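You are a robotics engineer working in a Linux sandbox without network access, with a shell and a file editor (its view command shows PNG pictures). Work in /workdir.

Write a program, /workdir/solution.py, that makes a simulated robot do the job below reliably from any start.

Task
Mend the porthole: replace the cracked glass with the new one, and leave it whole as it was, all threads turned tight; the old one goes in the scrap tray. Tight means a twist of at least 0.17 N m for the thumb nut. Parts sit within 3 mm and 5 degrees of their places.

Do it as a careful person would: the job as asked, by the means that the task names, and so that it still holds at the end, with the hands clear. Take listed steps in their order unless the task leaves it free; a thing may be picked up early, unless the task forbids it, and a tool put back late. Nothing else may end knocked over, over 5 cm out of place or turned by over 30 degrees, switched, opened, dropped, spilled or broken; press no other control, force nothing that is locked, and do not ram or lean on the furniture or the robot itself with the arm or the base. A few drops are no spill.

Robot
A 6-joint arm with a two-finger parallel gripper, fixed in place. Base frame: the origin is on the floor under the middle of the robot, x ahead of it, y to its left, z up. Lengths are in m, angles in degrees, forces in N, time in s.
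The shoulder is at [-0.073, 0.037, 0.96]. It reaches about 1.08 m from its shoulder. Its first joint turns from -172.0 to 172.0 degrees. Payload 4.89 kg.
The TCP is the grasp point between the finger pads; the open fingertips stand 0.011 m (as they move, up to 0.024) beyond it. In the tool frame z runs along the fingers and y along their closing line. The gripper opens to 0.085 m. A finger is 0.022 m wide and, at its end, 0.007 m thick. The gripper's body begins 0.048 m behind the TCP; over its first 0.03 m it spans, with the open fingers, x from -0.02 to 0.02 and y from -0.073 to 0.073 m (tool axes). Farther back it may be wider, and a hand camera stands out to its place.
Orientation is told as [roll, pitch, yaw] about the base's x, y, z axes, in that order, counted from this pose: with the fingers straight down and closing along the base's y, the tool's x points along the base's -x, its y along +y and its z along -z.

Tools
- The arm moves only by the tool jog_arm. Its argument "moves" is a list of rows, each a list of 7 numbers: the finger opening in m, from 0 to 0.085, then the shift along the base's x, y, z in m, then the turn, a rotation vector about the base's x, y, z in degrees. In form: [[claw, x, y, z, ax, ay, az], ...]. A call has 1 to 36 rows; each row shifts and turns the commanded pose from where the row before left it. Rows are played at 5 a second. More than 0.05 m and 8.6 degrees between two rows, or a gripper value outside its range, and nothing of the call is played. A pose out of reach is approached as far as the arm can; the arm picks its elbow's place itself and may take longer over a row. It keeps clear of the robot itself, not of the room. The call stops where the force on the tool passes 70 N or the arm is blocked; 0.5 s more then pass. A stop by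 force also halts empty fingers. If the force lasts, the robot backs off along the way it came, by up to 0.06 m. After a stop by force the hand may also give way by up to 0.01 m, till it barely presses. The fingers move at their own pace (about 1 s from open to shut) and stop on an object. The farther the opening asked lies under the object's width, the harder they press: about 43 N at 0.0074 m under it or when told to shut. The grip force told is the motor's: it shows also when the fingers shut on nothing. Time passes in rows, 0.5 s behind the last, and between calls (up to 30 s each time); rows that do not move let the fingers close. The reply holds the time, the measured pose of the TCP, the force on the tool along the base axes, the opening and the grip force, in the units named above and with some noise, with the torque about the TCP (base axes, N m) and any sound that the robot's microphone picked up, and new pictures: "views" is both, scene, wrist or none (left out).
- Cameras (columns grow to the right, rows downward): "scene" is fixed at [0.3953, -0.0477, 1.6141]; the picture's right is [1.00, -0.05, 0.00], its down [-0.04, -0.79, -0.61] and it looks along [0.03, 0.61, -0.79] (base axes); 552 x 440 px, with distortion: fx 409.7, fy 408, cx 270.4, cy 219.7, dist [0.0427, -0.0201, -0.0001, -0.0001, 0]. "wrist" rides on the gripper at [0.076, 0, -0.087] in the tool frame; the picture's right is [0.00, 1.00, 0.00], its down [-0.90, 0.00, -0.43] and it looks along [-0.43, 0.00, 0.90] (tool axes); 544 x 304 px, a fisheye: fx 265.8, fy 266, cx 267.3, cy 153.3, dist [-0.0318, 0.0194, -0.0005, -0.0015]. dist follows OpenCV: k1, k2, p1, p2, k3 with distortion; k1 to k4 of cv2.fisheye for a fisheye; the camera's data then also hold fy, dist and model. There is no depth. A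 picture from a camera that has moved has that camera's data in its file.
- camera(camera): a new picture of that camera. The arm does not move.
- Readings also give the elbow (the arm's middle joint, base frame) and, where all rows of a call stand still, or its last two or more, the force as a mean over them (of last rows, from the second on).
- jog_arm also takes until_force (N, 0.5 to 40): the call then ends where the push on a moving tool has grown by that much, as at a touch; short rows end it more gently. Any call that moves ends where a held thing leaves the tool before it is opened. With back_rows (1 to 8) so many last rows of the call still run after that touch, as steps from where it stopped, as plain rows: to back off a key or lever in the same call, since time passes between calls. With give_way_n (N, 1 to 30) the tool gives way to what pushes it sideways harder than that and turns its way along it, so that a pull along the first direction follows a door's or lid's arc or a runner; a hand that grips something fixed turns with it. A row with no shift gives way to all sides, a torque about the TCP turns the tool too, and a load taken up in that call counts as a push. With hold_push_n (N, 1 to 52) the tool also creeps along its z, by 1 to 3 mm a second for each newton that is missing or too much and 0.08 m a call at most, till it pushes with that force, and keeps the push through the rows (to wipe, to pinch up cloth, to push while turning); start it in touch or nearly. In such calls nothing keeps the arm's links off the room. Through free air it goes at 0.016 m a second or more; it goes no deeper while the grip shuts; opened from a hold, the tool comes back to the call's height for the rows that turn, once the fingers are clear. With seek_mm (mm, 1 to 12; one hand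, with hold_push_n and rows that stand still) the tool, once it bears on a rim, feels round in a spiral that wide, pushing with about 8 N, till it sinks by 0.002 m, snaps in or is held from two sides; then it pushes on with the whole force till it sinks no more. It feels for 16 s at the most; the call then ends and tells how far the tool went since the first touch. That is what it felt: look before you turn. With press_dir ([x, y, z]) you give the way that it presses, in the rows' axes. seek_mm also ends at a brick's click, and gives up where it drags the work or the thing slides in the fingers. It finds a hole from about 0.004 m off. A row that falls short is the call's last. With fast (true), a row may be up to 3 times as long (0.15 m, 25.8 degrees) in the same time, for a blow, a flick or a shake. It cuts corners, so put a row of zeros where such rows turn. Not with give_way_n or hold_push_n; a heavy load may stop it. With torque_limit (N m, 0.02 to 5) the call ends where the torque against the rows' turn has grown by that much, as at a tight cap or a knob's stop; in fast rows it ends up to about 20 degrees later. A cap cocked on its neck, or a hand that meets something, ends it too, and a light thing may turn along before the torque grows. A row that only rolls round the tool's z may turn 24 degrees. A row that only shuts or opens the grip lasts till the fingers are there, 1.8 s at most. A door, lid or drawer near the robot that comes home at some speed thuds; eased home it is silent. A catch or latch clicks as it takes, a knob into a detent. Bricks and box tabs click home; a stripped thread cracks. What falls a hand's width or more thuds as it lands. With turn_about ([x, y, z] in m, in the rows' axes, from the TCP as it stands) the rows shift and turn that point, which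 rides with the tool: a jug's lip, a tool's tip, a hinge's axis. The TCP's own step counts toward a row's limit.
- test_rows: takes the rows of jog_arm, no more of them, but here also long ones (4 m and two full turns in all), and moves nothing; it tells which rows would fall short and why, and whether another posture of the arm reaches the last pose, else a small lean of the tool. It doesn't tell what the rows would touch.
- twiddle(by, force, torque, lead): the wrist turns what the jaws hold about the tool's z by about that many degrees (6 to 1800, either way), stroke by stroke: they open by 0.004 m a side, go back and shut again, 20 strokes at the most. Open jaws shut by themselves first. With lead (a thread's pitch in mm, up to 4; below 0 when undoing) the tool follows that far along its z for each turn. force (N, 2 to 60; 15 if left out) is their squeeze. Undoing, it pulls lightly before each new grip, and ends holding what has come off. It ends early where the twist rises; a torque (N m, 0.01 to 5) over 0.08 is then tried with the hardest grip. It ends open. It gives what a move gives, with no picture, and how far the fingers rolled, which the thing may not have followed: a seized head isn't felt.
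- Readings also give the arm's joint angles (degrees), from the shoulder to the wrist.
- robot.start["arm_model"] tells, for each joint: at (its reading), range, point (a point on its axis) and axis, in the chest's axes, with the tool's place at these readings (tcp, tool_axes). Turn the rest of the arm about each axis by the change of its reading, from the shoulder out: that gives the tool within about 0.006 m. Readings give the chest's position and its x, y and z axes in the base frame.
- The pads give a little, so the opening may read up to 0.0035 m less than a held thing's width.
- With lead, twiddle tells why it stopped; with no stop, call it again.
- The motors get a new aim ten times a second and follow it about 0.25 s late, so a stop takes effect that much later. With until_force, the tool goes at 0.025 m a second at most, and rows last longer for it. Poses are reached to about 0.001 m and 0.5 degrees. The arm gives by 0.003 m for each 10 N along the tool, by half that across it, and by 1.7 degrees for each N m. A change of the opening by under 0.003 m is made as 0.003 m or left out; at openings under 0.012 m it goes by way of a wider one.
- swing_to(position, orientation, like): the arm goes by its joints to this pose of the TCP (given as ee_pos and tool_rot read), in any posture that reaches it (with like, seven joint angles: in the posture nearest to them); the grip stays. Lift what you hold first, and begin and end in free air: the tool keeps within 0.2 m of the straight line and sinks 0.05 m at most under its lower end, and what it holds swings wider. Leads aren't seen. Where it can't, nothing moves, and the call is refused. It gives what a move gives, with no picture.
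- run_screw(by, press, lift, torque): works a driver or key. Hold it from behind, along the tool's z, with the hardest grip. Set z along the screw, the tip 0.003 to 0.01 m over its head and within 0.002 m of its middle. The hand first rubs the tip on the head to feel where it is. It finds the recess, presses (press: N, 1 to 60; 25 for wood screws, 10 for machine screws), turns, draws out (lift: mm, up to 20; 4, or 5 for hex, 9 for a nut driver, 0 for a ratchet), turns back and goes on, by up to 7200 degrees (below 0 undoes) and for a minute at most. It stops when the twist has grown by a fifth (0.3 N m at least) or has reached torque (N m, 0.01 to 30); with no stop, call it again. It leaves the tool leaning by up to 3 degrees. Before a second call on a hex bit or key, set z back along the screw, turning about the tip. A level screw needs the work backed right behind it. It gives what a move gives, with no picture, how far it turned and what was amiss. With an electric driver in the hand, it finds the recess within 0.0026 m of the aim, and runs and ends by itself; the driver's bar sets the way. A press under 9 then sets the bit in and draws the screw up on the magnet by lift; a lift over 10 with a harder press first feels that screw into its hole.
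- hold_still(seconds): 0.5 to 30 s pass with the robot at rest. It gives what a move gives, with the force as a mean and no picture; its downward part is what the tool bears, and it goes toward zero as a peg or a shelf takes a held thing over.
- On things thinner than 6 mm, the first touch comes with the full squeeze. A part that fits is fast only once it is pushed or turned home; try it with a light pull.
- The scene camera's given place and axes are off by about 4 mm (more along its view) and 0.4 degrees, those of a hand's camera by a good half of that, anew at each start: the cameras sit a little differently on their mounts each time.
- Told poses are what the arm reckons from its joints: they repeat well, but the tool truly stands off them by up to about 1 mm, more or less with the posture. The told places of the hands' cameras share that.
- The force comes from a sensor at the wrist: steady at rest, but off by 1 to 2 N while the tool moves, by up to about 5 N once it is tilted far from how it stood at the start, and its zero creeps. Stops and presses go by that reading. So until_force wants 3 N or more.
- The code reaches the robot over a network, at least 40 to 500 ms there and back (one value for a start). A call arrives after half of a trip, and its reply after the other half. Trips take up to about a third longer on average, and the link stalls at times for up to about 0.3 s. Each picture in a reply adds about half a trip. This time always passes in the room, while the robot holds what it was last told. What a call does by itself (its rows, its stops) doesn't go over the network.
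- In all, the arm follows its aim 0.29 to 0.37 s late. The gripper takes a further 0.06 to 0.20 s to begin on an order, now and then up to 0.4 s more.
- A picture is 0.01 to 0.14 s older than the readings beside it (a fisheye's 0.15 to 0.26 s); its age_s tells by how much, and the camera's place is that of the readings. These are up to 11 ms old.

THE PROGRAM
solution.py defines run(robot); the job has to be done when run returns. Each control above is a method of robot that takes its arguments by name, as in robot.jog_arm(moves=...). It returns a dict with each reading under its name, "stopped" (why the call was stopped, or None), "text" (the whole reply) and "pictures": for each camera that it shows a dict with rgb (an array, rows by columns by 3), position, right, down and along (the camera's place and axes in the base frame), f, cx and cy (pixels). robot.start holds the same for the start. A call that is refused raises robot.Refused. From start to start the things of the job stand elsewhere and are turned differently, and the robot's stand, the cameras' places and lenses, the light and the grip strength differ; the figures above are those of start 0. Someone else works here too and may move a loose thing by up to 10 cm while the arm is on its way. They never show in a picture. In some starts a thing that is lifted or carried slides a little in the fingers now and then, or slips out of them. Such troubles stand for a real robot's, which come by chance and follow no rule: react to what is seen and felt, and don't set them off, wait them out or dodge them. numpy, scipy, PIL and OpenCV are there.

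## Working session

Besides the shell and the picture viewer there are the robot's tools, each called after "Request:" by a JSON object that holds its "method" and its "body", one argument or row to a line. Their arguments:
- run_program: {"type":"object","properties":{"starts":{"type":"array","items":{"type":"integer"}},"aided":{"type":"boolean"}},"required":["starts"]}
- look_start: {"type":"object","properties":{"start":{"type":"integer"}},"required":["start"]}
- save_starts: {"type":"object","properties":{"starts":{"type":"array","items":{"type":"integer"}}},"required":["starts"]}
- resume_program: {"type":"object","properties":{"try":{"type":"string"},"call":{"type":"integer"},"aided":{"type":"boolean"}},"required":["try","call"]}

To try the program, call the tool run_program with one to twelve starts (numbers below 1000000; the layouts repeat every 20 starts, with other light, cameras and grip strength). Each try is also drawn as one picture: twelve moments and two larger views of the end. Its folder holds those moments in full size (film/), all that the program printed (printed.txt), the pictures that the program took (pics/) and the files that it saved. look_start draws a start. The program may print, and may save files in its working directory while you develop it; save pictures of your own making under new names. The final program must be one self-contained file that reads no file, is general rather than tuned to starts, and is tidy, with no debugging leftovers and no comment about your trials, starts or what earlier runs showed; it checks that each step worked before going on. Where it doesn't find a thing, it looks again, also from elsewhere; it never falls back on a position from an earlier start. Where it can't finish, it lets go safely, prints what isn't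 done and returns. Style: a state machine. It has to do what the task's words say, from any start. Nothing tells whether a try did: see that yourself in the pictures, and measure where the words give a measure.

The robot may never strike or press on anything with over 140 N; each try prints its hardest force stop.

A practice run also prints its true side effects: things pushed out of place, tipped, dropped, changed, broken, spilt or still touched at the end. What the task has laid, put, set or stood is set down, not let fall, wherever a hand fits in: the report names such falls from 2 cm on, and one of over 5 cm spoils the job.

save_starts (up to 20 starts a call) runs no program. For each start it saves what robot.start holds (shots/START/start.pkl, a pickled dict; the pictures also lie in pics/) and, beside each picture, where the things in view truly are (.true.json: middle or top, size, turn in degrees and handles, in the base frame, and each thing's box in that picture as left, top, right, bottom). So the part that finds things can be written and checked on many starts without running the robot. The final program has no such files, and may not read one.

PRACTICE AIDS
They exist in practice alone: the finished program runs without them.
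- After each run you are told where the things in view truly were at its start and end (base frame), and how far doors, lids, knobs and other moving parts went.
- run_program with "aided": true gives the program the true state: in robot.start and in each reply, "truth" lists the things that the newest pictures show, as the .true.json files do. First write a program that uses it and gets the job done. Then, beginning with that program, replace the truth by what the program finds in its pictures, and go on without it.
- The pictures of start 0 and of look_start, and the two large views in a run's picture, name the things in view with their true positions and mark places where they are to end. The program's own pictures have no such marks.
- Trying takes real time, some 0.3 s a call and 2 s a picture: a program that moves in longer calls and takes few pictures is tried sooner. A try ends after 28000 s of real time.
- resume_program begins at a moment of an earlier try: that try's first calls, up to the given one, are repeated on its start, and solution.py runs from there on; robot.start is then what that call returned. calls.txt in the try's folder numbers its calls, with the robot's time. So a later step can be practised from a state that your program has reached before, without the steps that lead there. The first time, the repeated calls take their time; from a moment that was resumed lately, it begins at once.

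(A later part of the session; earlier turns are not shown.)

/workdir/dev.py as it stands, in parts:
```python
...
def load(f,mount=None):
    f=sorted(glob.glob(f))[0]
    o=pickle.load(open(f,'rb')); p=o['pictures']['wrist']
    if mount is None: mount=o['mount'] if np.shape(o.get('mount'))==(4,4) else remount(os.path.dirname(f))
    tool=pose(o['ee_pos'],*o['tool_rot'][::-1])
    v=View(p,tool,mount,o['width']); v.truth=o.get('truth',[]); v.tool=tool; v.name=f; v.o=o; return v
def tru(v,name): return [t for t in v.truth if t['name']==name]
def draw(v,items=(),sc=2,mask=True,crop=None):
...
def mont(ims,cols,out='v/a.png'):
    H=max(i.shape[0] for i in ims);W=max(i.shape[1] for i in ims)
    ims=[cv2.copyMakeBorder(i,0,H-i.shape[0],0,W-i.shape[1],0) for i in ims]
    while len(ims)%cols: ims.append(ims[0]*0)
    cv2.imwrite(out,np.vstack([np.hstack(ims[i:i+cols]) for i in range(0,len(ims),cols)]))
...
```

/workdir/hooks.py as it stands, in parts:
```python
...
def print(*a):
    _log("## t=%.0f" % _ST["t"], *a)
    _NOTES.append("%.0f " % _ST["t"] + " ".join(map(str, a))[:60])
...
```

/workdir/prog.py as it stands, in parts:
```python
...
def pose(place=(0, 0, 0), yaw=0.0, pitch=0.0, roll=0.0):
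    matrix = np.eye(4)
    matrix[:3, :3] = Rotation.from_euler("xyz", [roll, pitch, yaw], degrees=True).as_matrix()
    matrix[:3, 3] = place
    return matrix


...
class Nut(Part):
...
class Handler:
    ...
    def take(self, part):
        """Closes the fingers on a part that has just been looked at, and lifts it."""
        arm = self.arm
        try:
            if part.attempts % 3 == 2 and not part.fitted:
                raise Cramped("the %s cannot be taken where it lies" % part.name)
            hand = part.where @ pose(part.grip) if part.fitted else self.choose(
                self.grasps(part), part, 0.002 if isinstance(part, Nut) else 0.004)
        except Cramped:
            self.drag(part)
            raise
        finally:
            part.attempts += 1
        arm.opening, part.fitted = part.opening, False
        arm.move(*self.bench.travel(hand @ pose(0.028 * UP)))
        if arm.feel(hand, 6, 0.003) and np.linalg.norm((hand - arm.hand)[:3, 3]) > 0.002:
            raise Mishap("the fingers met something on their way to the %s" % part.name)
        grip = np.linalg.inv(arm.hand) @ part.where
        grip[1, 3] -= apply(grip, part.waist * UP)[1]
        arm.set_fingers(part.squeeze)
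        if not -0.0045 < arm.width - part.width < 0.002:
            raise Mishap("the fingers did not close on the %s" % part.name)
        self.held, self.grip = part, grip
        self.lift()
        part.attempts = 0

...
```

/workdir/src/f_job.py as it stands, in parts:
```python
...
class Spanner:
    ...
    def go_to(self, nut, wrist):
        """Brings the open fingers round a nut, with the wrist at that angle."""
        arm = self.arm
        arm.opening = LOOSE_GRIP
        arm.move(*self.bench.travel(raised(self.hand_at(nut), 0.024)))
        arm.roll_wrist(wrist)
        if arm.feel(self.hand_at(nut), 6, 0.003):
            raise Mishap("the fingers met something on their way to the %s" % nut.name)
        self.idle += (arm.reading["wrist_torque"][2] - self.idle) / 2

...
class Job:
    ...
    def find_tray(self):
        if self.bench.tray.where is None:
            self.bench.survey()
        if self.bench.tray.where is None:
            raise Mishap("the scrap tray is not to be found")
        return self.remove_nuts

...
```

```bash
cd /workdir && awk '/t=60[0-9]|t=61/{f=1} f' runs/024_start372/log.txt | cut -c1-170 | sed -n 1,75p | grep -v CANDID
```

```text
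  c17 t=61.9 n=15  [0.6885, 0.4319, 0.8318] [-0.1, -0.1, -141.6] F [-0.1, 0.0, -0.1] Tz -0.01 w 0.0331 0.0 q7 165.9 
  c18 t=66.3 n=16  [0.6887, 0.4312, 0.8325] [0.1, 0.0, -169.5] F [1.2, -2.9, 0.0] Tz -0.02 w 0.024 43.4 q7 -166.1 
  c19 t=70.3 n=15  [0.6882, 0.4312, 0.8329] [-0.2, -0.2, -141.9] F [-0.1, -0.1, -0.1] Tz 0.02 w 0.0331 0.0 q7 166.2 
  c20 t=74.8 n=16  [0.6884, 0.4311, 0.8338] [-0.2, -0.2, -169.6] F [0.0, -0.3, 0.0] Tz -0.03 w 0.0244 44.2 q7 -166.2 
  c21 t=79.0 n=15  [0.6883, 0.4316, 0.834] [-0.2, -0.2, -141.7] F [0.1, -0.3, -0.2] Tz 0.01 w 0.0331 0.0 q7 166.0 
  c22 t=83.4 n=16  [0.6884, 0.4311, 0.8351] [-0.1, -0.2, -169.9] F [0.1, 0.0, 0.1] Tz -0.03 w 0.0244 43.2 q7 -165.8 
  c23 t=87.7 n=15  [0.6881, 0.4315, 0.8344] [-0.4, -0.2, -141.5] F [0.0, -0.4, -0.2] Tz 0.01 w 0.0331 0.0 q7 165.8 
  c24 t=92.1 n=16  [0.6882, 0.431, 0.8355] [-0.3, -0.2, -169.9] F [0.3, 0.0, 0.2] Tz -0.02 w 0.0248 43.1 q7 -165.9 
  c25 t=96.3 n=15  [0.6881, 0.4311, 0.8354] [-0.2, -0.3, -141.6] F [-0.2, 0.0, -0.5] Tz -0.02 w 0.0336 0.1 q7 165.8 
  c26 t=101.0 n=16  [0.6882, 0.4312, 0.8366] [-0.2, -0.3, -170.2] F [0.1, -0.1, 0.0] Tz -0.02 w 0.0248 44.1 q7 -165.6 
  c27 t=102.4 n=3 until_force=5 [0.6882, 0.4312, 0.8366] [-0.2, -0.3, -170.2] F [-0.7, -0.4, -1.1] Tz 0.02 w 0.0248 44.0 q7 -165.6 stopped in row 3: the force on the tool
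  c28 t=106.4 n=15  [0.6882, 0.4317, 0.8369] [-0.3, -0.3, -141.5] F [0.0, -0.4, 0.0] Tz 0.0 w 0.0336 0.1 q7 165.8 
  c29 t=111.0 n=16  [0.6883, 0.4312, 0.8375] [0.0, 0.3, -169.6] F [0.0, 0.1, -0.2] Tz -0.02 w 0.0248 36.3 q7 -166.0 
  c30 t=112.4 n=3 until_force=5 [0.6883, 0.4312, 0.8411] [0.0, 0.3, -169.7] F [0.0, 0.1, -1.3] Tz 0.0 w 0.0248 36.9 q7 -165.9 
  c31 t=113.8 n=3 until_force=9 [0.6883, 0.4314, 0.8485] [0.0, 0.3, -169.7] F [-0.1, -0.2, -0.9] Tz -0.02 w 0.0248 36.5 q7 -165.9 
CHOOSE [769.4 419.4 771.0 y70.0 t0.0]
  c33 t=120.7 n=21 until_force=7.0 [0.7696, 0.4193, 0.7781] [0.2, 0.2, 70.3] F [-0.7, 0.2, -0.4] Tz -0.01 w 0.0248 36.7 q7 -49.1 
  c34 t=123.0 n=9 until_force=4 [0.7696, 0.4196, 0.7709] [0.2, 0.2, 70.3] F [-0.1, 0.1, 0.6] Tz 0.01 w 0.0248 36.6 q7 -49.1 stopped in row 8: the force on the tool change
LOWER first nut -0.1
  c35 t=124.4 n=1  [0.7696, 0.4196, 0.7709] [0.2, 0.2, 70.3] F [-0.2, 0.0, 0.3] Tz 0.01 w 0.0355 0.0 q7 -49.1 
  c36 t=125.8 n=3  [0.7701, 0.4196, 0.8061] [0.2, 0.2, 70.3] F [0.0, 0.1, -0.5] Tz -0.03 w 0.0355 0.0 q7 -49.1 
== STATE remove_nuts t=126 call 36
  c37 t=127.3 n=3  [0.7696, 0.4197, 0.8396] [-0.2, -0.2, 71.2] F [-0.1, 0.4, -0.6] Tz -0.03 w 0.0848 0.1 q7 -50.0 
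  pic 12
  c38 t=131.6 n=17  [0.7699, 0.4198, 0.8396] [-0.2, -0.2, -28.9] F [0.1, -0.1, 0.2] Tz 0.01 w 0.0848 0.1 q7 50.2 
  pic 13
LOCATE first nut [770.0 420.3 739.3 y0.0 t0.0] err [-0.0, 0.3, -0.7] tilt 0
== STATE remove_nuts t=132 call 38
  c39 t=135.5 n=9  [0.6411, 0.427, 0.8602] [-0.2, 0.0, 4.9] F [0.4, 0.1, 0.1] Tz -0.01 w 0.0848 0.1 q7 20.8 
  pic 14
SPOT frame r=0.01 [641.4 427.4 740.0 y5.0 t0.0] 0.75 err [0.4, 0.4, 0.5] tilt 0
  c40 t=137.2 n=3  [0.6143, 0.4657, 0.8551] [-0.2, 0.0, 4.9] F [0.0, -0.5, -0.2] Tz 0.01 w 0.0331 0.1 q7 24.5 
  c41 t=139.2 n=6  [0.6141, 0.4658, 0.8551] [0.0, 0.2, -136.9] F [-0.1, -0.2, 0.1] Tz 0.0 w 0.0331 0.1 q7 166.3 
  c42 t=141.8 n=9 until_force=6 [0.6143, 0.4663, 0.8311] [0.0, 0.2, -136.7] F [0.0, -0.1, 0.5] Tz 0.01 w 0.0331 0.1 q7 166.1 
  c43 t=146.2 n=16  [0.6145, 0.4658, 0.8324] [0.2, 0.2, -164.6] F [-0.2, 0.2, 0.3] Tz -0.01 w 0.024 42.6 q7 -165.9 
  c44 t=150.5 n=15  [0.6145, 0.4659, 0.8324] [-0.1, 0.1, -136.8] F [0.2, 0.3, 0.1] Tz 0.0 w 0.0331 0.1 q7 166.1 
  c45 t=154.9 n=16  [0.6147, 0.4655, 0.8333] [-0.1, 0.1, -164.5] F [0.0, 0.1, -0.2] Tz -0.03 w 0.0244 44.0 q7 -166.2 
  c46 t=158.9 n=15  [0.6149, 0.4658, 0.8325] [-0.1, 0.0, -136.9] F [0.1, -0.2, -0.1] Tz -0.02 w 0.0331 0.0 q7 166.2 
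  c47 t=163.5 n=16  [0.615, 0.4658, 0.8337] [0.0, 0.1, -164.3] F [0.0, -0.1, -0.3] Tz -0.02 w 0.0244 43.5 q7 -166.3 
  c48 t=167.8 n=15  [0.615, 0.4658, 0.8337] [-0.1, 0.2, -137.0] F [-0.3, 0.2, -0.2] Tz 0.0 w 0.0331 0.0 q7 166.3 
  c49 t=172.2 n=16  [0.6147, 0.4658, 0.8347] [-0.1, 0.2, -164.3] F [0.2, -0.1, -0.1] Tz -0.02 w 0.0248 43.5 q7 -166.4 
  c50 t=176.4 n=15  [0.6147, 0.4665, 0.8347] [-0.1, 0.1, -136.7] F [0.1, -0.1, -0.4] Tz -0.01 w 0.0336 0.0 q7 166.1 
  c51 t=181.0 n=16  [0.6151, 0.4657, 0.8358] [0.0, 0.3, -164.9] F [0.3, -0.3, -0.5] Tz -0.02 w 0.0248 44.2 q7 -165.8 
  c52 t=185.2 n=15  [0.6143, 0.466, 0.8359] [-0.1, 0.0, -136.5] F [-0.2, -0.2, -0.2] Tz -0.01 w 0.0336 0.0 q7 165.9 
  c53 t=189.9 n=16  [0.6148, 0.4657, 0.8369] [0.0, 0.0, -164.5] F [-0.3, -0.4, -0.5] Tz -0.03 w 0.0248 36.5 q7 -166.1 
  c54 t=191.3 n=3 until_force=5 [0.6148, 0.4657, 0.8369] [0.0, 0.0, -164.5] F [-0.7, -0.8, -1.2] Tz 0.02 w 0.0248 35.8 q7 -166.1 stopped in row 3: the force on the tool c
  c55 t=195.8 n=15  [0.6148, 0.4659, 0.8372] [-0.1, 0.2, -136.6] F [-0.1, -0.1, -0.4] Tz 0.0 w 0.0336 0.0 q7 165.9 
  c56 t=200.4 n=16  [0.6147, 0.4661, 0.8373] [0.0, 0.2, -164.6] F [0.2, -0.1, -0.4] Tz 0.0 w 0.0248 35.9 q7 -166.0 
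  c57 t=201.8 n=3 until_force=5 [0.6143, 0.466, 0.841] [0.0, 0.2, -164.7] F [0.2, -0.4, -0.8] Tz -0.01 w 0.0248 36.2 q7 -165.9 
  c58 t=203.2 n=3 until_force=9 [0.6143, 0.4659, 0.8485] [0.0, 0.2, -164.7] F [-0.2, 0.0, -0.9] Tz 0.0 w 0.0248 36.2 q7 -165.9 
CHOOSE [521.4 427.4 771.0 y75.3 t0.0]
  c60 t=210.5 n=21 until_force=7.0 [0.5205, 0.4274, 0.7776] [0.0, 0.0, 75.2] F [0.1, -0.1, -0.3] Tz 0.01 w 0.0248 36.3 q7 -44.7 
  c61 t=212.9 n=9 until_force=4 [0.5213, 0.4279, 0.7704] [-0.1, 0.0, 75.3] F [0.0, 0.0, 0.7] Tz 0.01 w 0.0248 35.7 q7 -44.7 stopped in row 8: the force on the tool change
LOWER second nut -0.6
  c62 t=214.1 n=1  [0.5213, 0.4279, 0.7704] [0.0, 0.0, 75.3] F [0.0, 0.1, 0.4] Tz 0.02 w 0.036 0.2 q7 -44.7 
  c63 t=215.5 n=3  [0.5209, 0.4278, 0.8054] [-0.1, 0.0, 75.3] F [-0.1, 0.0, -0.8] Tz -0.01 w 0.036 0.0 q7 -44.7 
== STATE remove_nuts t=216 call 63
  c64 t=217.6 n=6  [0.5212, 0.4278, 0.8396] [0.0, 0.0, 80.6] F [0.0, 0.1, 0.4] Tz 0.01 w 0.0852 0.1 q7 -50.0 
  pic 15
  c65 t=221.9 n=17  [0.5215, 0.4278, 0.8401] [0.3, 0.3, -19.6] F [0.0, -0.1, 0.1] Tz 0.01 w 0.0852 0.1 q7 50.0 
  pic 16
LOCATE second nut [520.7 428.3 740.2 y0.0 t0.0] err [-0.3, 0.3, 0.2] tilt 0
== STATE remove_nuts t=222 call 65
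  c66 t=225.6 n=7  [0.6414, 0.4273, 0.8602] [0.1, 0.0, 5.1] F [-0.4, 0.0, -0.4] Tz 0.0 w 0.0852 0.1 q7 20.4 
  pic 17
SPOT frame r=0.01 [641.6 427.5 740.0 y5.0 t0.0] 0.76 err [0.6, 0.5, 0.5] tilt 0
  c67 t=227.3 n=3  [0.6222, 0.3843, 0.8552] [0.3, -0.1, 5.1] F [0.1, 0.1, 0.1] Tz 0.0 w 0.0329 0.1 q7 17.8 
  c68 t=229.6 n=7  [0.6222, 0.3845, 0.8551] [-0.1, 0.1, -143.2] F [0.0, 0.3, -0.3] Tz 0.02 w 0.0329 0.0 q7 166.2 
  c69 t=232.2 n=9 until_force=6 [0.6221, 0.3852, 0.8309] [-0.1, 0.1, -143.1] F [0.5, -0.1, -0.2] Tz 0.01 w 0.0329 0.1 q7 166.1 
  c70 t=236.7 n=16  [0.6219, 0.3846, 0.8321] [0.0, 0.3, -170.9] F [0.7, -2.5, -0.1] Tz -0.01 w 0.024 42.5 q7 -166.0 
  c71 t=240.7 n=15  [0.6219, 0.3846, 0.8319] [-0.1, 0.1, -143.1] F [-0.3, -0.3, -0.2] Tz 0.0 w 0.0331 0.2 q7 166.1 
  c72 t=245.1 n=16  [0.6217, 0.3846, 0.8331] [0.0, 0.3, -170.7] F [1.0, -2.6, -0.4] Tz -0.02 w 0.0244 43.9 q7 -166.2 
  c73 t=249.4 n=15  [0.6216, 0.3847, 0.8331] [0.1, 0.1, -143.2] F [-0.1, 0.1, -0.3] Tz 0.0 w 0.0331 0.1 q7 166.3 
```

```bash
cd /workdir && cat > seg.sh <<'EOF'
#!/bin/bash
# seg.sh run t0 t1 [grep -v pattern]
awk -v a=$2 -v b=$3 '{ if (match($0,/t=[0-9.]+/)) t=substr($0,RSTART+2,RLENGTH-2)+0; if (t>=a && t<=b) print }' /workdir/runs/$1/log.txt | grep -Ev "${4:-^XXX}" | sed -E 's/stopped in row/row/; s/until_force/uf/; s/: the force on the tool.*//' | cut -c1-165
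EOF
chmod +x seg.sh; ./seg.sh 024_start372 612 692 "CANDID"
```

```text
  c185 t=613.9 n=15  [0.7697, 0.4199, 0.8397] [0.2, -0.1, 70.6] F [-0.1, 0.1, 0.1] Tz 0.02 w 0.0852 0.1 q7 -49.4 
  pic 55
  c186 t=618.1 n=17  [0.7699, 0.42, 0.8399] [0.0, 0.1, -29.4] F [0.1, 0.3, -0.2] Tz 0.01 w 0.0852 0.1 q7 50.6 
  pic 56
LOCATE first nut [770.0 420.2 739.1 y0.0 t0.0] err [0.0, 0.2, -0.9] tilt 0
CHOOSE [770.0 420.2 770.1 y0.0 t0.0]
  c188 t=622.0 n=7  [0.7697, 0.4199, 0.7979] [0.1, 0.1, -0.2] F [0.3, 0.3, 0.0] Tz 0.02 w 0.036 0.0 q7 21.4 
  c189 t=624.8 n=10 uf=6 [0.7702, 0.4201, 0.7698] [0.1, 0.0, -0.2] F [0.1, 0.5, 0.0] Tz 0.01 w 0.036 0.2 q7 21.4 
  c190 t=626.9 n=1  [0.7702, 0.4201, 0.7698] [0.1, 0.0, -0.2] F [0.0, 0.7, -0.2] Tz 0.01 w 0.0248 44.4 q7 21.4 
  c191 t=628.5 n=4 uf=9 [0.7698, 0.4201, 0.7809] [0.1, 0.0, -0.2] F [-0.2, 0.4, -1.5] Tz 0.0 w 0.0248 44.3 q7 21.4 
  c192 t=632.9 n=28 uf=7.000000020376089 [0.7289, 0.4258, 0.8119] [0.0, 0.0, 90.5] F [0.4, 0.1, -0.5] Tz 0.01 w 0.0156 0.0 q7 -67.7 row 15: the held thing left the t
## t=633 fit nuts: the held part slipped out of the fingers
== STATE recover t=633 call 192
  c193 t=634.1 n=1  [0.7291, 0.4259, 0.8119] [0.0, 0.0, 90.4] F [0.3, 0.3, -0.4] Tz 0.0 w 0.0276 0.0 q7 -67.7 
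  c194 t=635.5 n=3  [0.7289, 0.4257, 0.8467] [0.0, 0.0, 90.4] F [0.5, 0.3, -1.1] Tz 0.0 w 0.0276 0.2 q7 -67.7 
  c195 t=639.2 n=14  [0.6411, 0.4276, 0.8598] [-0.2, -0.1, 5.1] F [0.6, 0.3, -0.5] Tz 0.02 w 0.0852 0.1 q7 20.6 
  pic 57
SPOT frame r=0.01 [641.4 427.6 740.0 y5.1 t0.0] 0.77 err [0.4, 0.6, 0.5] tilt 0
== STATE fit_nuts t=639 call 195
  c196 t=641.8 n=7  [0.7291, 0.4254, 0.8811] [0.1, 0.1, -27.5] F [-0.6, 0.5, -0.5] Tz 0.01 w 0.0852 0.1 q7 50.2 
  pic 58
  c197 t=645.7 n=15  [0.7293, 0.4253, 0.8813] [0.2, 0.1, 72.0] F [-0.2, 0.6, -0.7] Tz 0.02 w 0.0852 0.0 q7 -49.3 
  pic 59
  c198 t=649.0 n=5  [0.767, 0.4378, 0.8438] [0.2, 0.1, 72.0] F [0.0, 0.3, -0.3] Tz 0.03 w 0.0852 0.1 q7 -49.5 
  pic 60
  c199 t=653.3 n=17  [0.7669, 0.4371, 0.8439] [0.1, 0.1, -27.5] F [0.1, 0.6, 0.0] Tz 0.02 w 0.0852 0.1 q7 50.0 
  pic 61
LOCATE first nut [774.3 436.2 753.4 y0.0 t180.0] err [4.3, 16.2, -0.6] tilt 0
CHOOSE [768.3 434.6 767.1 y15.0 t15.0]
  c201 t=658.1 n=11  [0.7614, 0.4328, 0.7942] [-0.2, -15.1, 15.0] F [0.1, 1.4, 0.5] Tz -0.03 w 0.0364 0.0 q7 7.7 
  c202 t=660.9 n=10 uf=6 [0.7682, 0.4343, 0.7668] [-0.1, -15.1, 15.0] F [0.1, 1.4, 0.5] Tz -0.01 w 0.0364 0.1 q7 7.7 
  c203 t=662.5 n=1  [0.7681, 0.4343, 0.7668] [-0.1, -15.1, 15.0] F [0.1, 1.3, 0.7] Tz -0.02 w 0.0248 36.8 q7 7.7 
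  c204 t=664.5 n=6 uf=9 [0.7678, 0.4342, 0.7832] [-0.1, -15.1, 15.0] F [0.2, 1.5, -0.9] Tz -0.06 w 0.0248 35.9 q7 7.7 
CHOOSE [472.8 332.4 762.9 y-45.0 t65.0]
  c206 t=681.6 n=33 uf=9.5 [0.4729, 0.3324, 0.7713] [0.0, 64.9, -45.0] F [3.1, -1.5, -2.0] Tz 0.24 w 0.0248 36.3 q7 26.3 
  c207 t=684.0 n=10 uf=4 [0.4725, 0.3324, 0.7629] [0.0, 64.9, -45.0] F [2.7, -1.5, -0.9] Tz 0.2 w 0.0248 36.8 q7 26.3 row 8
LOWER first nut 0.0
  c208 t=685.4 n=1  [0.4725, 0.3324, 0.7629] [0.0, 64.9, -45.0] F [2.5, -1.9, -1.4] Tz 0.15 w 0.0355 0.0 q7 26.3 
  c209 t=686.8 n=3  [0.4951, 0.31, 0.7777] [0.0, 64.9, -44.9] F [2.5, -1.1, -2.1] Tz 0.21 w 0.0355 0.0 q7 24.5 
== STATE fit_nuts t=687 call 209
  c210 t=690.8 n=16  [0.4639, 0.3408, 0.8543] [-0.2, -0.2, -43.6] F [0.2, 0.1, -0.3] Tz 0.02 w 0.0852 0.0 q7 69.2 
  pic 62
```

```bash
cd /workdir && cat src/a_vision.py
```

```text
"""Mend the porthole: strip it, scrap the cracked glass, fit the new one, rebuild and tighten it."""
import copy
import functools

import cv2
import numpy as np
from scipy.spatial.transform import Rotation

# ---------------------------------------------------------------------------------------------
# Poses are 4 x 4 matrices in the base frame. Lengths are in m and angles in degrees. The hand's
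# pose is that of the TCP, with z pointing back from the fingers and the camera on its -x side.
# ---------------------------------------------------------------------------------------------
UP = np.array([0.0, 0.0, 1.0])
RANDOM = np.random.default_rng(0)


def pose(place=(0, 0, 0), yaw=0.0, pitch=0.0, roll=0.0):
    matrix = np.eye(4)
    matrix[:3, :3] = Rotation.from_euler("xyz", [roll, pitch, yaw], degrees=True).as_matrix()
    matrix[:3, 3] = place
    return matrix


def nudged(matrix, step):
    """The pose shifted by step[:3] and turned about its own origin by the vector step[3:] (rad)."""
    result = matrix.copy()
    result[:3, 3] += step[:3]
    result[:3, :3] = Rotation.from_rotvec(step[3:]).as_matrix() @ matrix[:3, :3]
    return result


def apply(matrix, points):
    return np.asarray(points, float) @ matrix[:3, :3].T + matrix[:3, 3]


def yaw_of(matrix):
    return np.degrees(np.arctan2(matrix[1, 0] - matrix[0, 1], matrix[0, 0] + matrix[1, 1]))


def tilt_of(matrix):
    return np.degrees(np.arccos(np.clip(matrix[2, 2], -1, 1)))


def wrap(angle, period=360.0):
    return (angle + period / 2) % period - period / 2


def apart(first, second):
    """Level distance between the origins of two poses."""
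    return np.linalg.norm(first[:2, 3] - second[:2, 3])


def polar(radius, angle, z=0.0):
    return np.array([radius * np.cos(np.radians(angle)), radius * np.sin(np.radians(angle)), z])


def finger_reach(opening):
    """How far the fingertips stand beyond the TCP."""
    return np.sqrt(0.0575 ** 2 - (opening / 2 - 0.0055) ** 2) - 0.033


# ---------------------------------------------------------------------------------------------
# Pictures
# ---------------------------------------------------------------------------------------------
EDGE, HOLE, RIDGE, BRASS, GREY, RED, WOOD, GREEN = range(8)
HUES = {  # log(R / G) and log(G / B), with their spreads
    BRASS: (0.25, 0.92, 0.17, 0.30),
    GREY: (0.0, 0.06, 0.12, 0.16),
    RED: (0.90, 0.17, 0.32, 0.25),
    WOOD: (0.33, 0.32, 0.16, 0.18),
    GREEN: (-0.33, 0.24, 0.19, 0.20),
}
EDGE_LEVEL = 0.06
RIDGE_LEVEL = 0.04


def blur(image, sigma):
    return cv2.GaussianBlur(image, (0, 0), sigma)


def sample(image, pixels):
    """Interpolated values of an image at a two-dimensional array of pixel positions."""
    return cv2.remap(image, pixels.astype(np.float32), None, cv2.INTER_LINEAR)


def box(xs, ys, zs):
    return np.array([(x, y, z) for x in xs for y in ys for z in zs], float)


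def finger_blocks(opening):
    """The corners of six-sided blocks that make up the fingers, in the hand's axes."""
    tip, inner = -finger_reach(opening), opening / 2
    sections = [((0.011, inner + 0.0005, inner + 0.007, tip),
                 (0.011, inner + 0.0005, inner + 0.007, tip + 0.038)),
                ((0.008, inner + 0.004, inner + 0.007, tip + 0.012),
                 (0.010, inner + 0.004, inner + 0.017, tip + 0.034)),
                ((0.014, inner + 0.001, inner + 0.024, tip + 0.037),
                 (0.016, inner / 2 + 0.008, inner + 0.026, tip + 0.068))]
    return [np.vstack([box((-half, half), (side * near, side * far), (z,))
                       for half, near, far, z in ends]) for ends in sections for side in (1, -1)]


def told_camera(picture):
    camera = np.eye(4)
    camera[:3] = np.array([picture[key] for key in ("right", "down", "along", "position")]).T
    return camera


class View:
    """A picture with its camera, and the cues in it that shapes are matched against. The wrist
    camera is placed by the hand's pose and its mount on the hand."""

    def __init__(self, picture, hand=None, mount=None, opening=None):
        self.lens, self.hand = picture, hand
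        self.camera = told_camera(picture) if hand is None else hand @ mount
        self.rgb = picture["rgb"].astype(np.float32)
        self.clear = self.unhidden(opening)
        self.cues = self.extract_cues()
        self.blurred = {}

    @property
    def eye(self):
        return self.camera[:3, 3]

    def in_hand(self):
        """The same view, reckoned in the hand's axes."""
        view = copy.copy(self)
        view.camera = np.linalg.inv(self.hand) @ self.camera
        return view

    def against(self, earlier):
        """The same view with only those cues that an earlier view from the same place lacks."""
        now, then = (np.log(blur(view.rgb, 1) + 10) for view in (self, earlier))
        window = cv2.createHanningWindow(self.clear.shape[::-1], cv2.CV_32F) * self.clear
        shift = cv2.phaseCorrelate(blur(then[..., 0], 1), blur(now[..., 0], 1), window ** 2)[0]
        then = sample(then, np.dstack(np.indices(self.clear.shape)[::-1]) - np.clip(shift, -5, 5))
        then += np.median(now - then, axis=(0, 1))
        near = np.ones((4, 4), np.uint8)
        excess = np.maximum(now - cv2.dilate(then, near), cv2.erode(then, near) - now).max(2)
        changed = cv2.dilate(np.clip(blur(excess.clip(0), 1) / 0.05 - 0.4, 0, 1), np.ones((7, 7)))
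        view = copy.copy(self)
        view.cues, view.blurred = self.cues.copy(), {}
        view.cues[:RIDGE + 1] *= changed[..., None]
        return view

    def share(self, kind, points):
        """How much of a hue shows at the points; NaN where they are hidden."""
        pixels = self.project(points).reshape(-1, points.shape[-2], 2)
        shares = sample(self.cues[kind], pixels)[..., 0]
        return np.where(sample(self.clear, pixels) > 0.99, shares, np.nan).reshape(points.shape[:-1])

    def project(self, points):
        kind = points.dtype
        local = (points - self.eye.astype(kind)) @ self.camera[:3, :3].astype(kind)
        x, y, z = local[..., 0], local[..., 1], local[..., 2]
        k = [float(value) for value in self.lens["dist"]]
        if self.lens["model"] == "fisheye":
            radius = np.sqrt(x * x + y * y) + 1e-9
            angle = np.minimum(np.arctan2(radius, z), 1.5)
            a2 = angle * angle
            scale = angle * (1 + a2 * (k[0] + a2 * (k[1] + a2 * (k[2] + a2 * k[3])))) / radius
        else:
            z = np.maximum(z, 1e-3)
            r2 = np.minimum((x * x + y * y) / (z * z), 1.0)
            scale = (1 + r2 * (k[0] + r2 * k[1])) / z
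        return np.stack([self.lens["cx"] + self.lens["f"] * scale * x,
                         self.lens["cy"] + self.lens["fy"] * scale * y], -1)

    def unhidden(self, opening):
        """1 where the picture shows the room; 0 on the fingers, the border and the black corners."""
        clear = np.zeros(self.rgb.shape[:2], np.uint8)
        clear[3:-3, 3:-3] = 1
        if self.hand is not None:
            rows, columns = np.indices(clear.shape)
            clear[np.hypot(columns - self.lens["cx"], rows - self.lens["cy"]) > 260] = 0
            for block in finger_blocks(opening):
                corners = apply(self.hand, block)
                between = (corners[:, None] + corners[None]).reshape(-1, 3) / 2
                hull = cv2.convexHull(np.round(self.project(between)).astype(np.int32))
                cv2.fillConvexPoly(clear, hull, 0)
            clear = cv2.erode(clear, np.ones((5, 5), np.uint8))
        return clear.astype(np.float32)

    def extract_cues(self):
        """Two maps for each kind of cue: a vector for the three kinds of line, a share for hues."""
        smooth = blur(self.rgb, 0.8)
        light = blur(self.rgb.mean(2), 6) + 15
        dy, dx = np.gradient(smooth, axis=(0, 1))
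        cues = np.zeros((len(HUES) + 3,) + light.shape + (2,), np.float32)

        def directed(size, first, second):
            return np.dstack([first, second]) * (size / (np.hypot(first, second) + 1e-6))[..., None]

        cues[EDGE] = directed(np.sqrt((dx * dx + dy * dy).mean(2)) / (EDGE_LEVEL * light),
                              (dx * dx - dy * dy).sum(2), (2 * dx * dy).sum(2))
        cues[HOLE] = np.dstack([dx[..., 0], dy[..., 0]]) / (2 * EDGE_LEVEL * light[..., None])
        wy, wx = np.gradient(smooth.mean(2))
        (xy, xx), yy = np.gradient(wx), np.gradient(wy)[0]
        crest = np.maximum(np.hypot(xx - yy, 2 * xy) - xx - yy, 0) / 2
        cues[RIDGE] = directed(crest / (RIDGE_LEVEL * light), yy - xx, -2 * xy)
        level = np.log(smooth + 3)
        warm, yellow = level[..., 0] - level[..., 1], level[..., 1] - level[..., 2]
        for kind, (u, v, du, dv) in HUES.items():
            # Brass that mirrors brass has the same hue, only deeper.
            depth = np.clip(yellow / v, 1, 2) if kind == BRASS else 1
            distance = ((warm / depth - u) / du) ** 2 + ((yellow / depth - v) / dv) ** 2
            cues[kind, ..., 0] = 1 / (1 + (distance / 2) ** 2)
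        return cues

    def spread(self, sigma):
        """The cues, levelled and spread over sigma pixels, as one flat table."""
        if sigma not in self.blurred:
            maps = self.cues.copy()
            for kind in (EDGE, HOLE, RIDGE):
                size = np.linalg.norm(maps[kind], axis=2, keepdims=True)
                wide = blur(maps[kind] * size / (0.5 + size ** 2), sigma) * (1 + sigma)
                maps[kind] = wide / (0.6 + np.linalg.norm(wide, axis=2, keepdims=True))
            for kind in HUES:
                maps[kind] = blur(maps[kind], sigma * 0.6)
            self.blurred[sigma] = maps.reshape(-1, 2).astype(np.float16)
        return self.blurred[sigma]


# ---------------------------------------------------------------------------------------------
# Shapes. A shape is a table of marks: place, tangent, the normals of two faces (the mark shows
# when either is turned to the camera) and the kind of cue that is expected there.
# ---------------------------------------------------------------------------------------------
def ring(kind, radius, z, count, face=1, wall=False, centre=(0, 0, 0), span=(0, 360)):
    marks = []
    for angle in span[0] + (np.arange(count) + 0.5) * (span[1] - span[0]) / count:
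        out = polar(1, angle)
        sides = [face * UP if face else out, out if wall or not face else face * UP]
        marks.append([*(polar(radius, angle, z) + centre), *polar(face or 1, angle + 90),
                      *sides[0], *sides[1], kind])
    return np.array(marks)


def line(kind, start, end, count):
    start, end = np.array(start, float), np.array(end, float)
    way = (end - start) / np.linalg.norm(end - start)
    return np.array([[*(start + (end - start) * (i + 0.5) / count), *way, *UP, *UP, kind]
                     for i in range(count)])


def repeated(times, *tables):
    """The marks, copied evenly round the z axis."""
    marks = np.vstack(tables)
    copies = []
    for i in range(times):
        vectors = marks[:, :12].reshape(-1, 4, 3) @ pose(yaw=360 * i / times)[:3, :3].T
        copies.append(np.c_[vectors.reshape(-1, 12), marks[:, 12]])
    return np.vstack(copies)


def cast(marks, poses, view):
    """For each pose and mark: its pixel, the normal of its line there, and whether it faces us."""
    turns, places = poses[:, :3, :3], poses[:, None, :3, 3]
    marks = marks.astype(poses.dtype)
    points = marks[:, :3] @ turns.transpose(0, 2, 1) + places
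    pixels = view.project(points)
    ahead = view.project(points + 0.001 * marks[:, 3:6] @ turns.transpose(0, 2, 1)) - pixels
    normals = ahead[..., ::-1] * np.array([-1, 1], poses.dtype)
    normals /= np.sqrt((normals ** 2).sum(-1, keepdims=True)) + 1e-9
    sight = (view.eye.astype(poses.dtype) - places) @ turns - marks[:, :3]
    facing = np.maximum((sight * marks[:, 6:9]).sum(-1), (sight * marks[:, 9:12]).sum(-1))
    return pixels, normals, facing > 0.15 * np.sqrt((sight ** 2).sum(-1))


def probes(kinds, normals):
    """What the two maps of a cue are multiplied by, for lines with these normals."""
    c, s = normals[..., 0], normals[..., 1]
    first = np.where(kinds == HOLE, c, np.where(kinds > RIDGE, 1, c * c - s * s))
    return first, np.where(kinds == HOLE, s, 2 * c * s)


def batches(poses):
    return np.array_split(poses, 1 + len(poses) // 2000)


def rough_match(marks, poses, views, sigma):
    """How well the shape suits the blurred cues of the views, for many poses at once."""
    kinds = marks[:, 12].astype(int)
    groups = np.c_[kinds <= RIDGE, kinds > RIDGE].astype(np.float32)
    total, count = np.zeros((2, len(poses), 2), np.float32)
    for view in views:
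        height, width = view.clear.shape
        pixels, normals, facing = cast(marks, poses.astype(np.float32), view)
        index = (np.clip(pixels[..., 1] + 0.5, 0, height - 1).astype(int) * width
                 + np.clip(pixels[..., 0] + 0.5, 0, width - 1).astype(int))
        cue = view.spread(sigma)[index + kinds * height * width]
        first, second = probes(kinds, normals)
        clear = view.clear.ravel()[index] * facing
        total += (clear * (cue[..., 0] * first + cue[..., 1] * second)) @ groups
        count += (0.4 * facing + 0.6 * clear) @ groups
    lines, hues = (total / (count + 1)).T
    return (lines + 0.15) * (hues + 0.15) if groups[:, 1].any() else lines


def trace(marks, where, view, reach):
    """Looks across each line mark for its line. Gives the marks, line points, normals, strengths."""
    marks = marks[marks[:, 12] <= RIDGE]
    pixels, normals, facing = (array[0] for array in cast(marks, where[None], view))
    shown = facing & (sample(view.clear, pixels[None])[0] > 0.99)
    marks, pixels, normals = marks[shown], pixels[shown], normals[shown]
    offsets = np.arange(-reach - 1, reach + 1.01, 0.5)
    profile = np.zeros((len(marks), len(offsets)))
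    for kind in np.unique(marks[:, 12]).astype(int):
        own = marks[:, 12] == kind
        cue = sample(view.cues[kind], pixels[own, None] + offsets[:, None] * normals[own, None])
        first, second = probes(kind, normals[own, None])
        across = np.maximum(cue[..., 0] * first + cue[..., 1] * second, 0)
        profile[own] = across ** 3 / ((cue ** 2).sum(-1) + 1e-6)
    before, middle, after = profile[:, :-4], profile[:, 2:-2], profile[:, 4:]
    crest = (middle >= profile[:, 1:-3]) & (middle >= profile[:, 3:-1])
    strength = crest * middle ** 2 / (0.3 + middle ** 2)
    rank = strength * middle ** 0.3 * np.exp(-0.5 * (offsets[2:-2] / reach) ** 2)
    best = (np.arange(len(marks)), rank.argmax(1))
    bend = np.maximum(2 * middle[best] - before[best] - after[best], 1e-6)
    shift = offsets[2:-2][best[1]] + np.clip((after[best] - before[best]) / (2 * bend), -0.6, 0.6)
    return marks, pixels + shift[:, None] * normals, normals, strength[best]


def adjust(marks, place, views, spreads, reaches=(3, 2, 2, 1.5, 1.5)):
    """Least-squares fit of a shape's lines. place(x) gives the pose for the unknowns x, which are
    expected to lie within their spreads of zero; it may also move the cameras."""
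    x = np.zeros(len(spreads))
    for reach in reaches:
        found = [trace(marks, place(x * spreads), view, reach) for view in views]

        def misses(x):
            where = place(x * spreads)
            return np.concatenate([((view.project(apply(where, own[:, :3])) - points) * normals).sum(1)
                                   for view, (own, points, normals, _) in zip(views, found)])

        miss = misses(x)
        slopes = np.array([misses(x + step) - miss for step in 0.01 * np.eye(len(x))]).T / 0.01
        strengths = np.concatenate([entry[3] for entry in found])
        step = np.zeros(len(x))
        for _ in range(4):
            weights = strengths / (1 + ((miss + slopes @ step) / (0.4 * reach)) ** 2) ** 2
            step = -np.linalg.solve(slopes.T @ (slopes * weights[:, None]) + np.eye(len(x)),
                                    slopes.T @ (miss * weights) + x)
        x += step
    return x * spreads


def hue_shares(marks, where, views):
    """For each mark of hue that shows in a view, how well its hue is borne out."""
    shares = []
    for view in views:
        facing = cast(marks, where[None], view)[2][0]
        for kind in HUES:
            points = apply(where, marks[facing & (marks[:, 12] == kind), :3])
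            if len(points):
                shares.extend(view.share(kind, points))
    return [share for share in shares if not np.isnan(share)]


def agreement(marks, where, views):
    """The share of the shape's lines that the views bear out at this pose, lessened where its
    hues are wrong or little of it shows."""
    lines = []
    for view in views:
        own, points, _, strength = trace(marks, where, view, 2)
        miss = np.linalg.norm(view.project(apply(where, own[:, :3])) - points, axis=1)
        lines.extend(strength / (1 + miss ** 4))
    enough = 0.2 * (marks[:, 12] <= RIDGE).sum() * min(len(views), 2)
    hues = hue_shares(marks, where, views) or [1.0]
    return sum(lines) / max(len(lines), enough) * min(1.0, np.mean(hues) / 0.6)


# How far a first guess may be off: shifts along, then turns about, x, y and z.
FREE = np.array([0.004, 0.004, 0.004, 0.14, 0.14, 0.14])
LEVEL = np.array([0.004, 0.004, 1e-5, 1e-4, 1e-4, 0.06])
UPRIGHT = np.array([0.004, 0.004, 0.008, 1e-4, 1e-4, 0.06])
GRIPPED = np.array([0.003, 0.0006, 0.003, 0.015, 0.10, 0.04])


def refine(marks, guess, views, freedom):
    """The pose near the guess that fits best, and its agreement."""
    where = nudged(guess, adjust(marks, lambda x: nudged(guess, x), views, freedom))
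    return where, agreement(marks, where, views)


def scattered(poses, count, spreads):
    """Each pose, followed by count - 1 random neighbours of it."""
    steps = RANDOM.normal(size=(len(poses), count, 6)) * spreads
    steps *= RANDOM.choice([0.3, 1.0], size=steps.shape)
    steps[:, 0] = 0
    result = np.repeat(poses, count, axis=0)
    steps = steps.reshape(-1, 6)
    result[:, :3, 3] += steps[:, :3]
    result[:, :3, :3] = Rotation.from_rotvec(steps[:, 3:]).as_matrix() @ result[:, :3, :3]
    return result


def leading(poses, scores, count, cell):
    """The best poses, with no two of them alike in lean and in the same cell of that size."""
    poses = poses[np.argsort(-scores)[:30 * count]]
    cells = np.round(np.c_[poses[:, :3, 3] / cell, poses[:, :3, 2] / (0.2 + 20 * cell)]).astype(int)
    return poses[np.sort(np.unique(cells, axis=0, return_index=True)[1])[:count]]


def search(marks, seeds, views, freedom, prior=lambda poses: 1.0, cell=0.005):
    """Climbs from the most promising seeds to the poses that fit best, best first. The prior
    weighs poses by how plausible they are."""
    few = marks[::1 + len(marks) // 60]
    poses, scores = seeds, np.concatenate([rough_match(few, batch, views, 3) * prior(batch)
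                                           for batch in batches(seeds)])
    for sigma, keep, trials, size in ((3, 120, 30, 1.2), (3, 80, 40, 1), (2, 50, 40, 0.8),
                                      (2, 30, 50, 0.6), (1, 20, 50, 0.4), (1, 12, 60, 0.25)):
        poses = scattered(leading(poses, scores, keep, cell), trials, size * freedom)
        scores = rough_match(few if sigma == 3 else marks, poses, views, sigma) * prior(poses)
        scores = scores.reshape(-1, trials)
        poses, scores = poses[scores.argmax(1) + trials * np.arange(len(scores))], scores.max(1)
    fits = [refine(marks, guess, views, freedom) for guess in leading(poses, scores, 6, cell)]
    return sorted(fits, key=lambda fit: -fit[1])
```

```bash
cd /workdir && cat > t1.py <<'EOF'
from dev import *
ims=[]
for n in (62,63):
    v=load('runs/024_start372/%03d.pkl'%n); print([ (t['centre'],t['yaw'],t['tilt'],t['size']) for t in tru(v,'thumb nut')])
    T=pose((.4684,.3408,.7552),-55.1,87.1)
    ims+= [draw(v,(),6,False,((.464,.346,.753),32)),draw(v,[(Nut.marks,T)],6,False,((.464,.346,.753),32))]
mont(ims,4)
EOF
python3 t1.py
```

```text
[([0.464, 0.346, 0.753], 44.0, 90, [0.025, 0.025, 0.014]), ([0.521, 0.428, 0.747], -48.0, 0, [0.025, 0.025, 0.014]), ([0.522, 0.38, 0.747], -64.0, 0, [0.025, 0.025, 0.014])]
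[([0.464, 0.346, 0.753], 44.0, 90, [0.025, 0.025, 0.014]), ([0.521, 0.428, 0.747], -48.0, 0, [0.025, 0.025, 0.014]), ([0.522, 0.38, 0.747], -64.0, 0, [0.025, 0.025, 0.014])]
```

View /workdir/v/a.png

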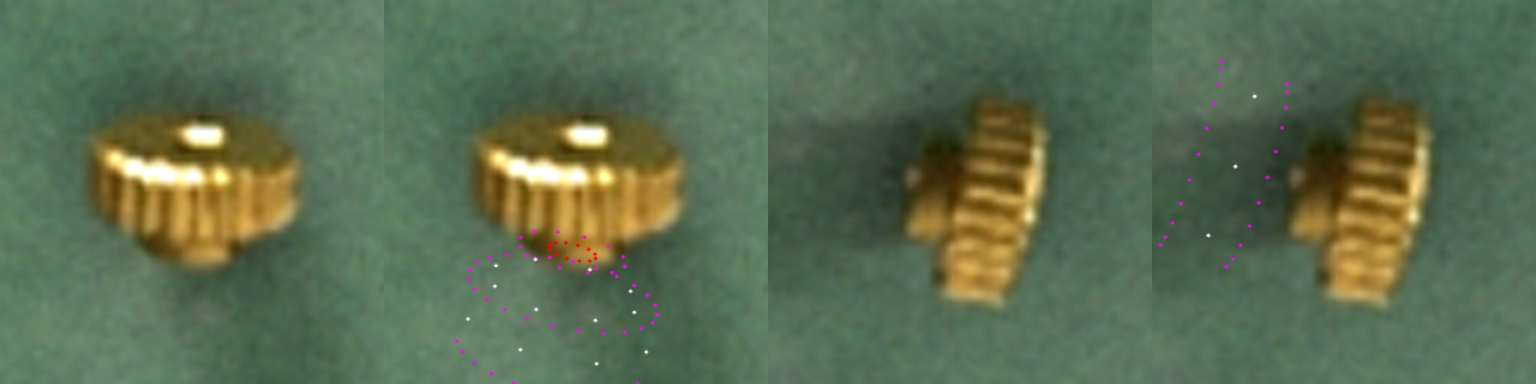

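```bash
cd /workdir && for r in runs/02[1-4]_start*; do n=$(grep -E "^## |^JUMP" $r/log.txt | grep -v "Not done\|Done\|test nuts" | sed -E 's/## t=//; s/the held part slipped out of the fingers/SLIP/; s/the fingers did not close on the/NOCLOSE/; s/the fingers met something on their way to the/MET/; s/is not to be found/LOST/; s/JUMP ([a-z ]+).*/J:\1/' | cut -c1-44 | head -5 | tr '\n' ';'); [ -n "$n" ] && echo "${r:5:3}_${r:14} $n"; done; ls runs/02[1-4]_start* -d | wc -l; ls runs/018_start25[4-7]/sample* | wc -l; ls x_*.py; grep -l sample x_*.py
```

```text
021_300 862 fit nuts: SLIP;J:porthole frame ;
021_301 J:glass ;J:glass ;
021_302 J:glass ;J:glass ;
021_306 J:glass ;J:glass ;
021_309 J:porthole frame ;
021_311 443 fit new glass: MET new glass;463 fit new glass: MET new glass;483 fit new glass: the new glass cannot be t;J:glass ;J:glass ;
021_312 436 scrap old glass: SLIP;517 fit new glass: NOCLOSE new glass;J:glass ;J:glass ;J:glass ;
021_313 J:glass ;J:glass ;
022_320 J:glass ;J:glass ;1747 tighten nuts: SLIP;
022_321 J:glass ;J:glass ;1035 tighten nuts: MET third nut;J:porthole frame ;J:glass ;
022_322 J:glass ;J:glass ;743 fit nuts: the second nut does not go hom;776 fit nuts: NOCLOSE second nut;
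022_326 60 find new glass: the new glass LOST;J:glass ;515 fit new glass: the new glass does not go;J:glass ;J:glass ;
022_327 J:glass ;J:glass ;832 fit nuts: NOCLOSE third nut;
022_329 J:glass ;J:glass ;
022_330 J:glass ;J:glass ;
022_331 J:glass ;J:glass ;632 fit nuts: NOCLOSE first nut;803 fit nuts: SLIP;
022_332 J:glass ;J:glass ;
022_333 J:glass ;J:glass ;
023_340 J:glass ;J:glass ;536 fit bezel: SLIP;666 fit nuts: NOCLOSE second nut;1025 fit nuts: SLIP;
023_341 J:glass ;J:glass ;
023_342 J:glass ;J:glass ;
023_346 79 find new glass: the new glass LOST;412 remove bezel: SLIP;551 remove gasket: SLIP;570 remove gasket: SLIP;589 remove gasket: NOCLOSE gasket;
023_349 215 remove nuts: SLIP;773 fit nuts: NOCLOSE second nut;832 fit nuts: the second nut met something o;974 fit nuts: the second nut met something o;1118 fit nuts: the second nut LOST;
023_350 J:glass ;J:glass ;
023_352 J:glass ;J:glass ;573 fit guard: NOCLOSE guard;
023_353 J:glass ;J:glass ;
023_355 J:glass ;J:glass ;538 fit bezel: SLIP;636 fit guard: SLIP;930 fit nuts: SLIP;
024_360 J:glass ;J:glass ;
024_361 J:glass ;J:glass ;578 fit guard: SLIP;
024_366 91 find new glass: the new glass LOST;J:glass ;J:glass ;698 fit nuts: NOCLOSE first nut;767 fit nuts: SLIP;
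024_370 J:glass ;J:glass ;529 fit bezel: SLIP;573 fit bezel: the bezel finds nothing to re;1166 fit bezel: SLIP;
024_371 442 fit new glass: MET new glass;J:glass ;J:glass ;
024_372 J:glass ;J:glass ;633 fit nuts: SLIP;792 fit nuts: NOCLOSE first nut;933 fit nuts: NOCLOSE first nut;
024_375 491 fit new glass: SLIP;J:glass ;J:glass ;J:glass ;775 fit nuts: NOCLOSE second nut;
024_379 J:glass ;J:glass ;
42
312
x_a.py
x_drop.py
x_exp.py
x_exp2.py
x_exp3.py
x_exp4.py
x_exp5.py
x_exp6.py
x_exp7.py
x_exp8.py
x_find.py
x_lib.py
x_nutloop.py
x_a.py
x_nutloop.py
```

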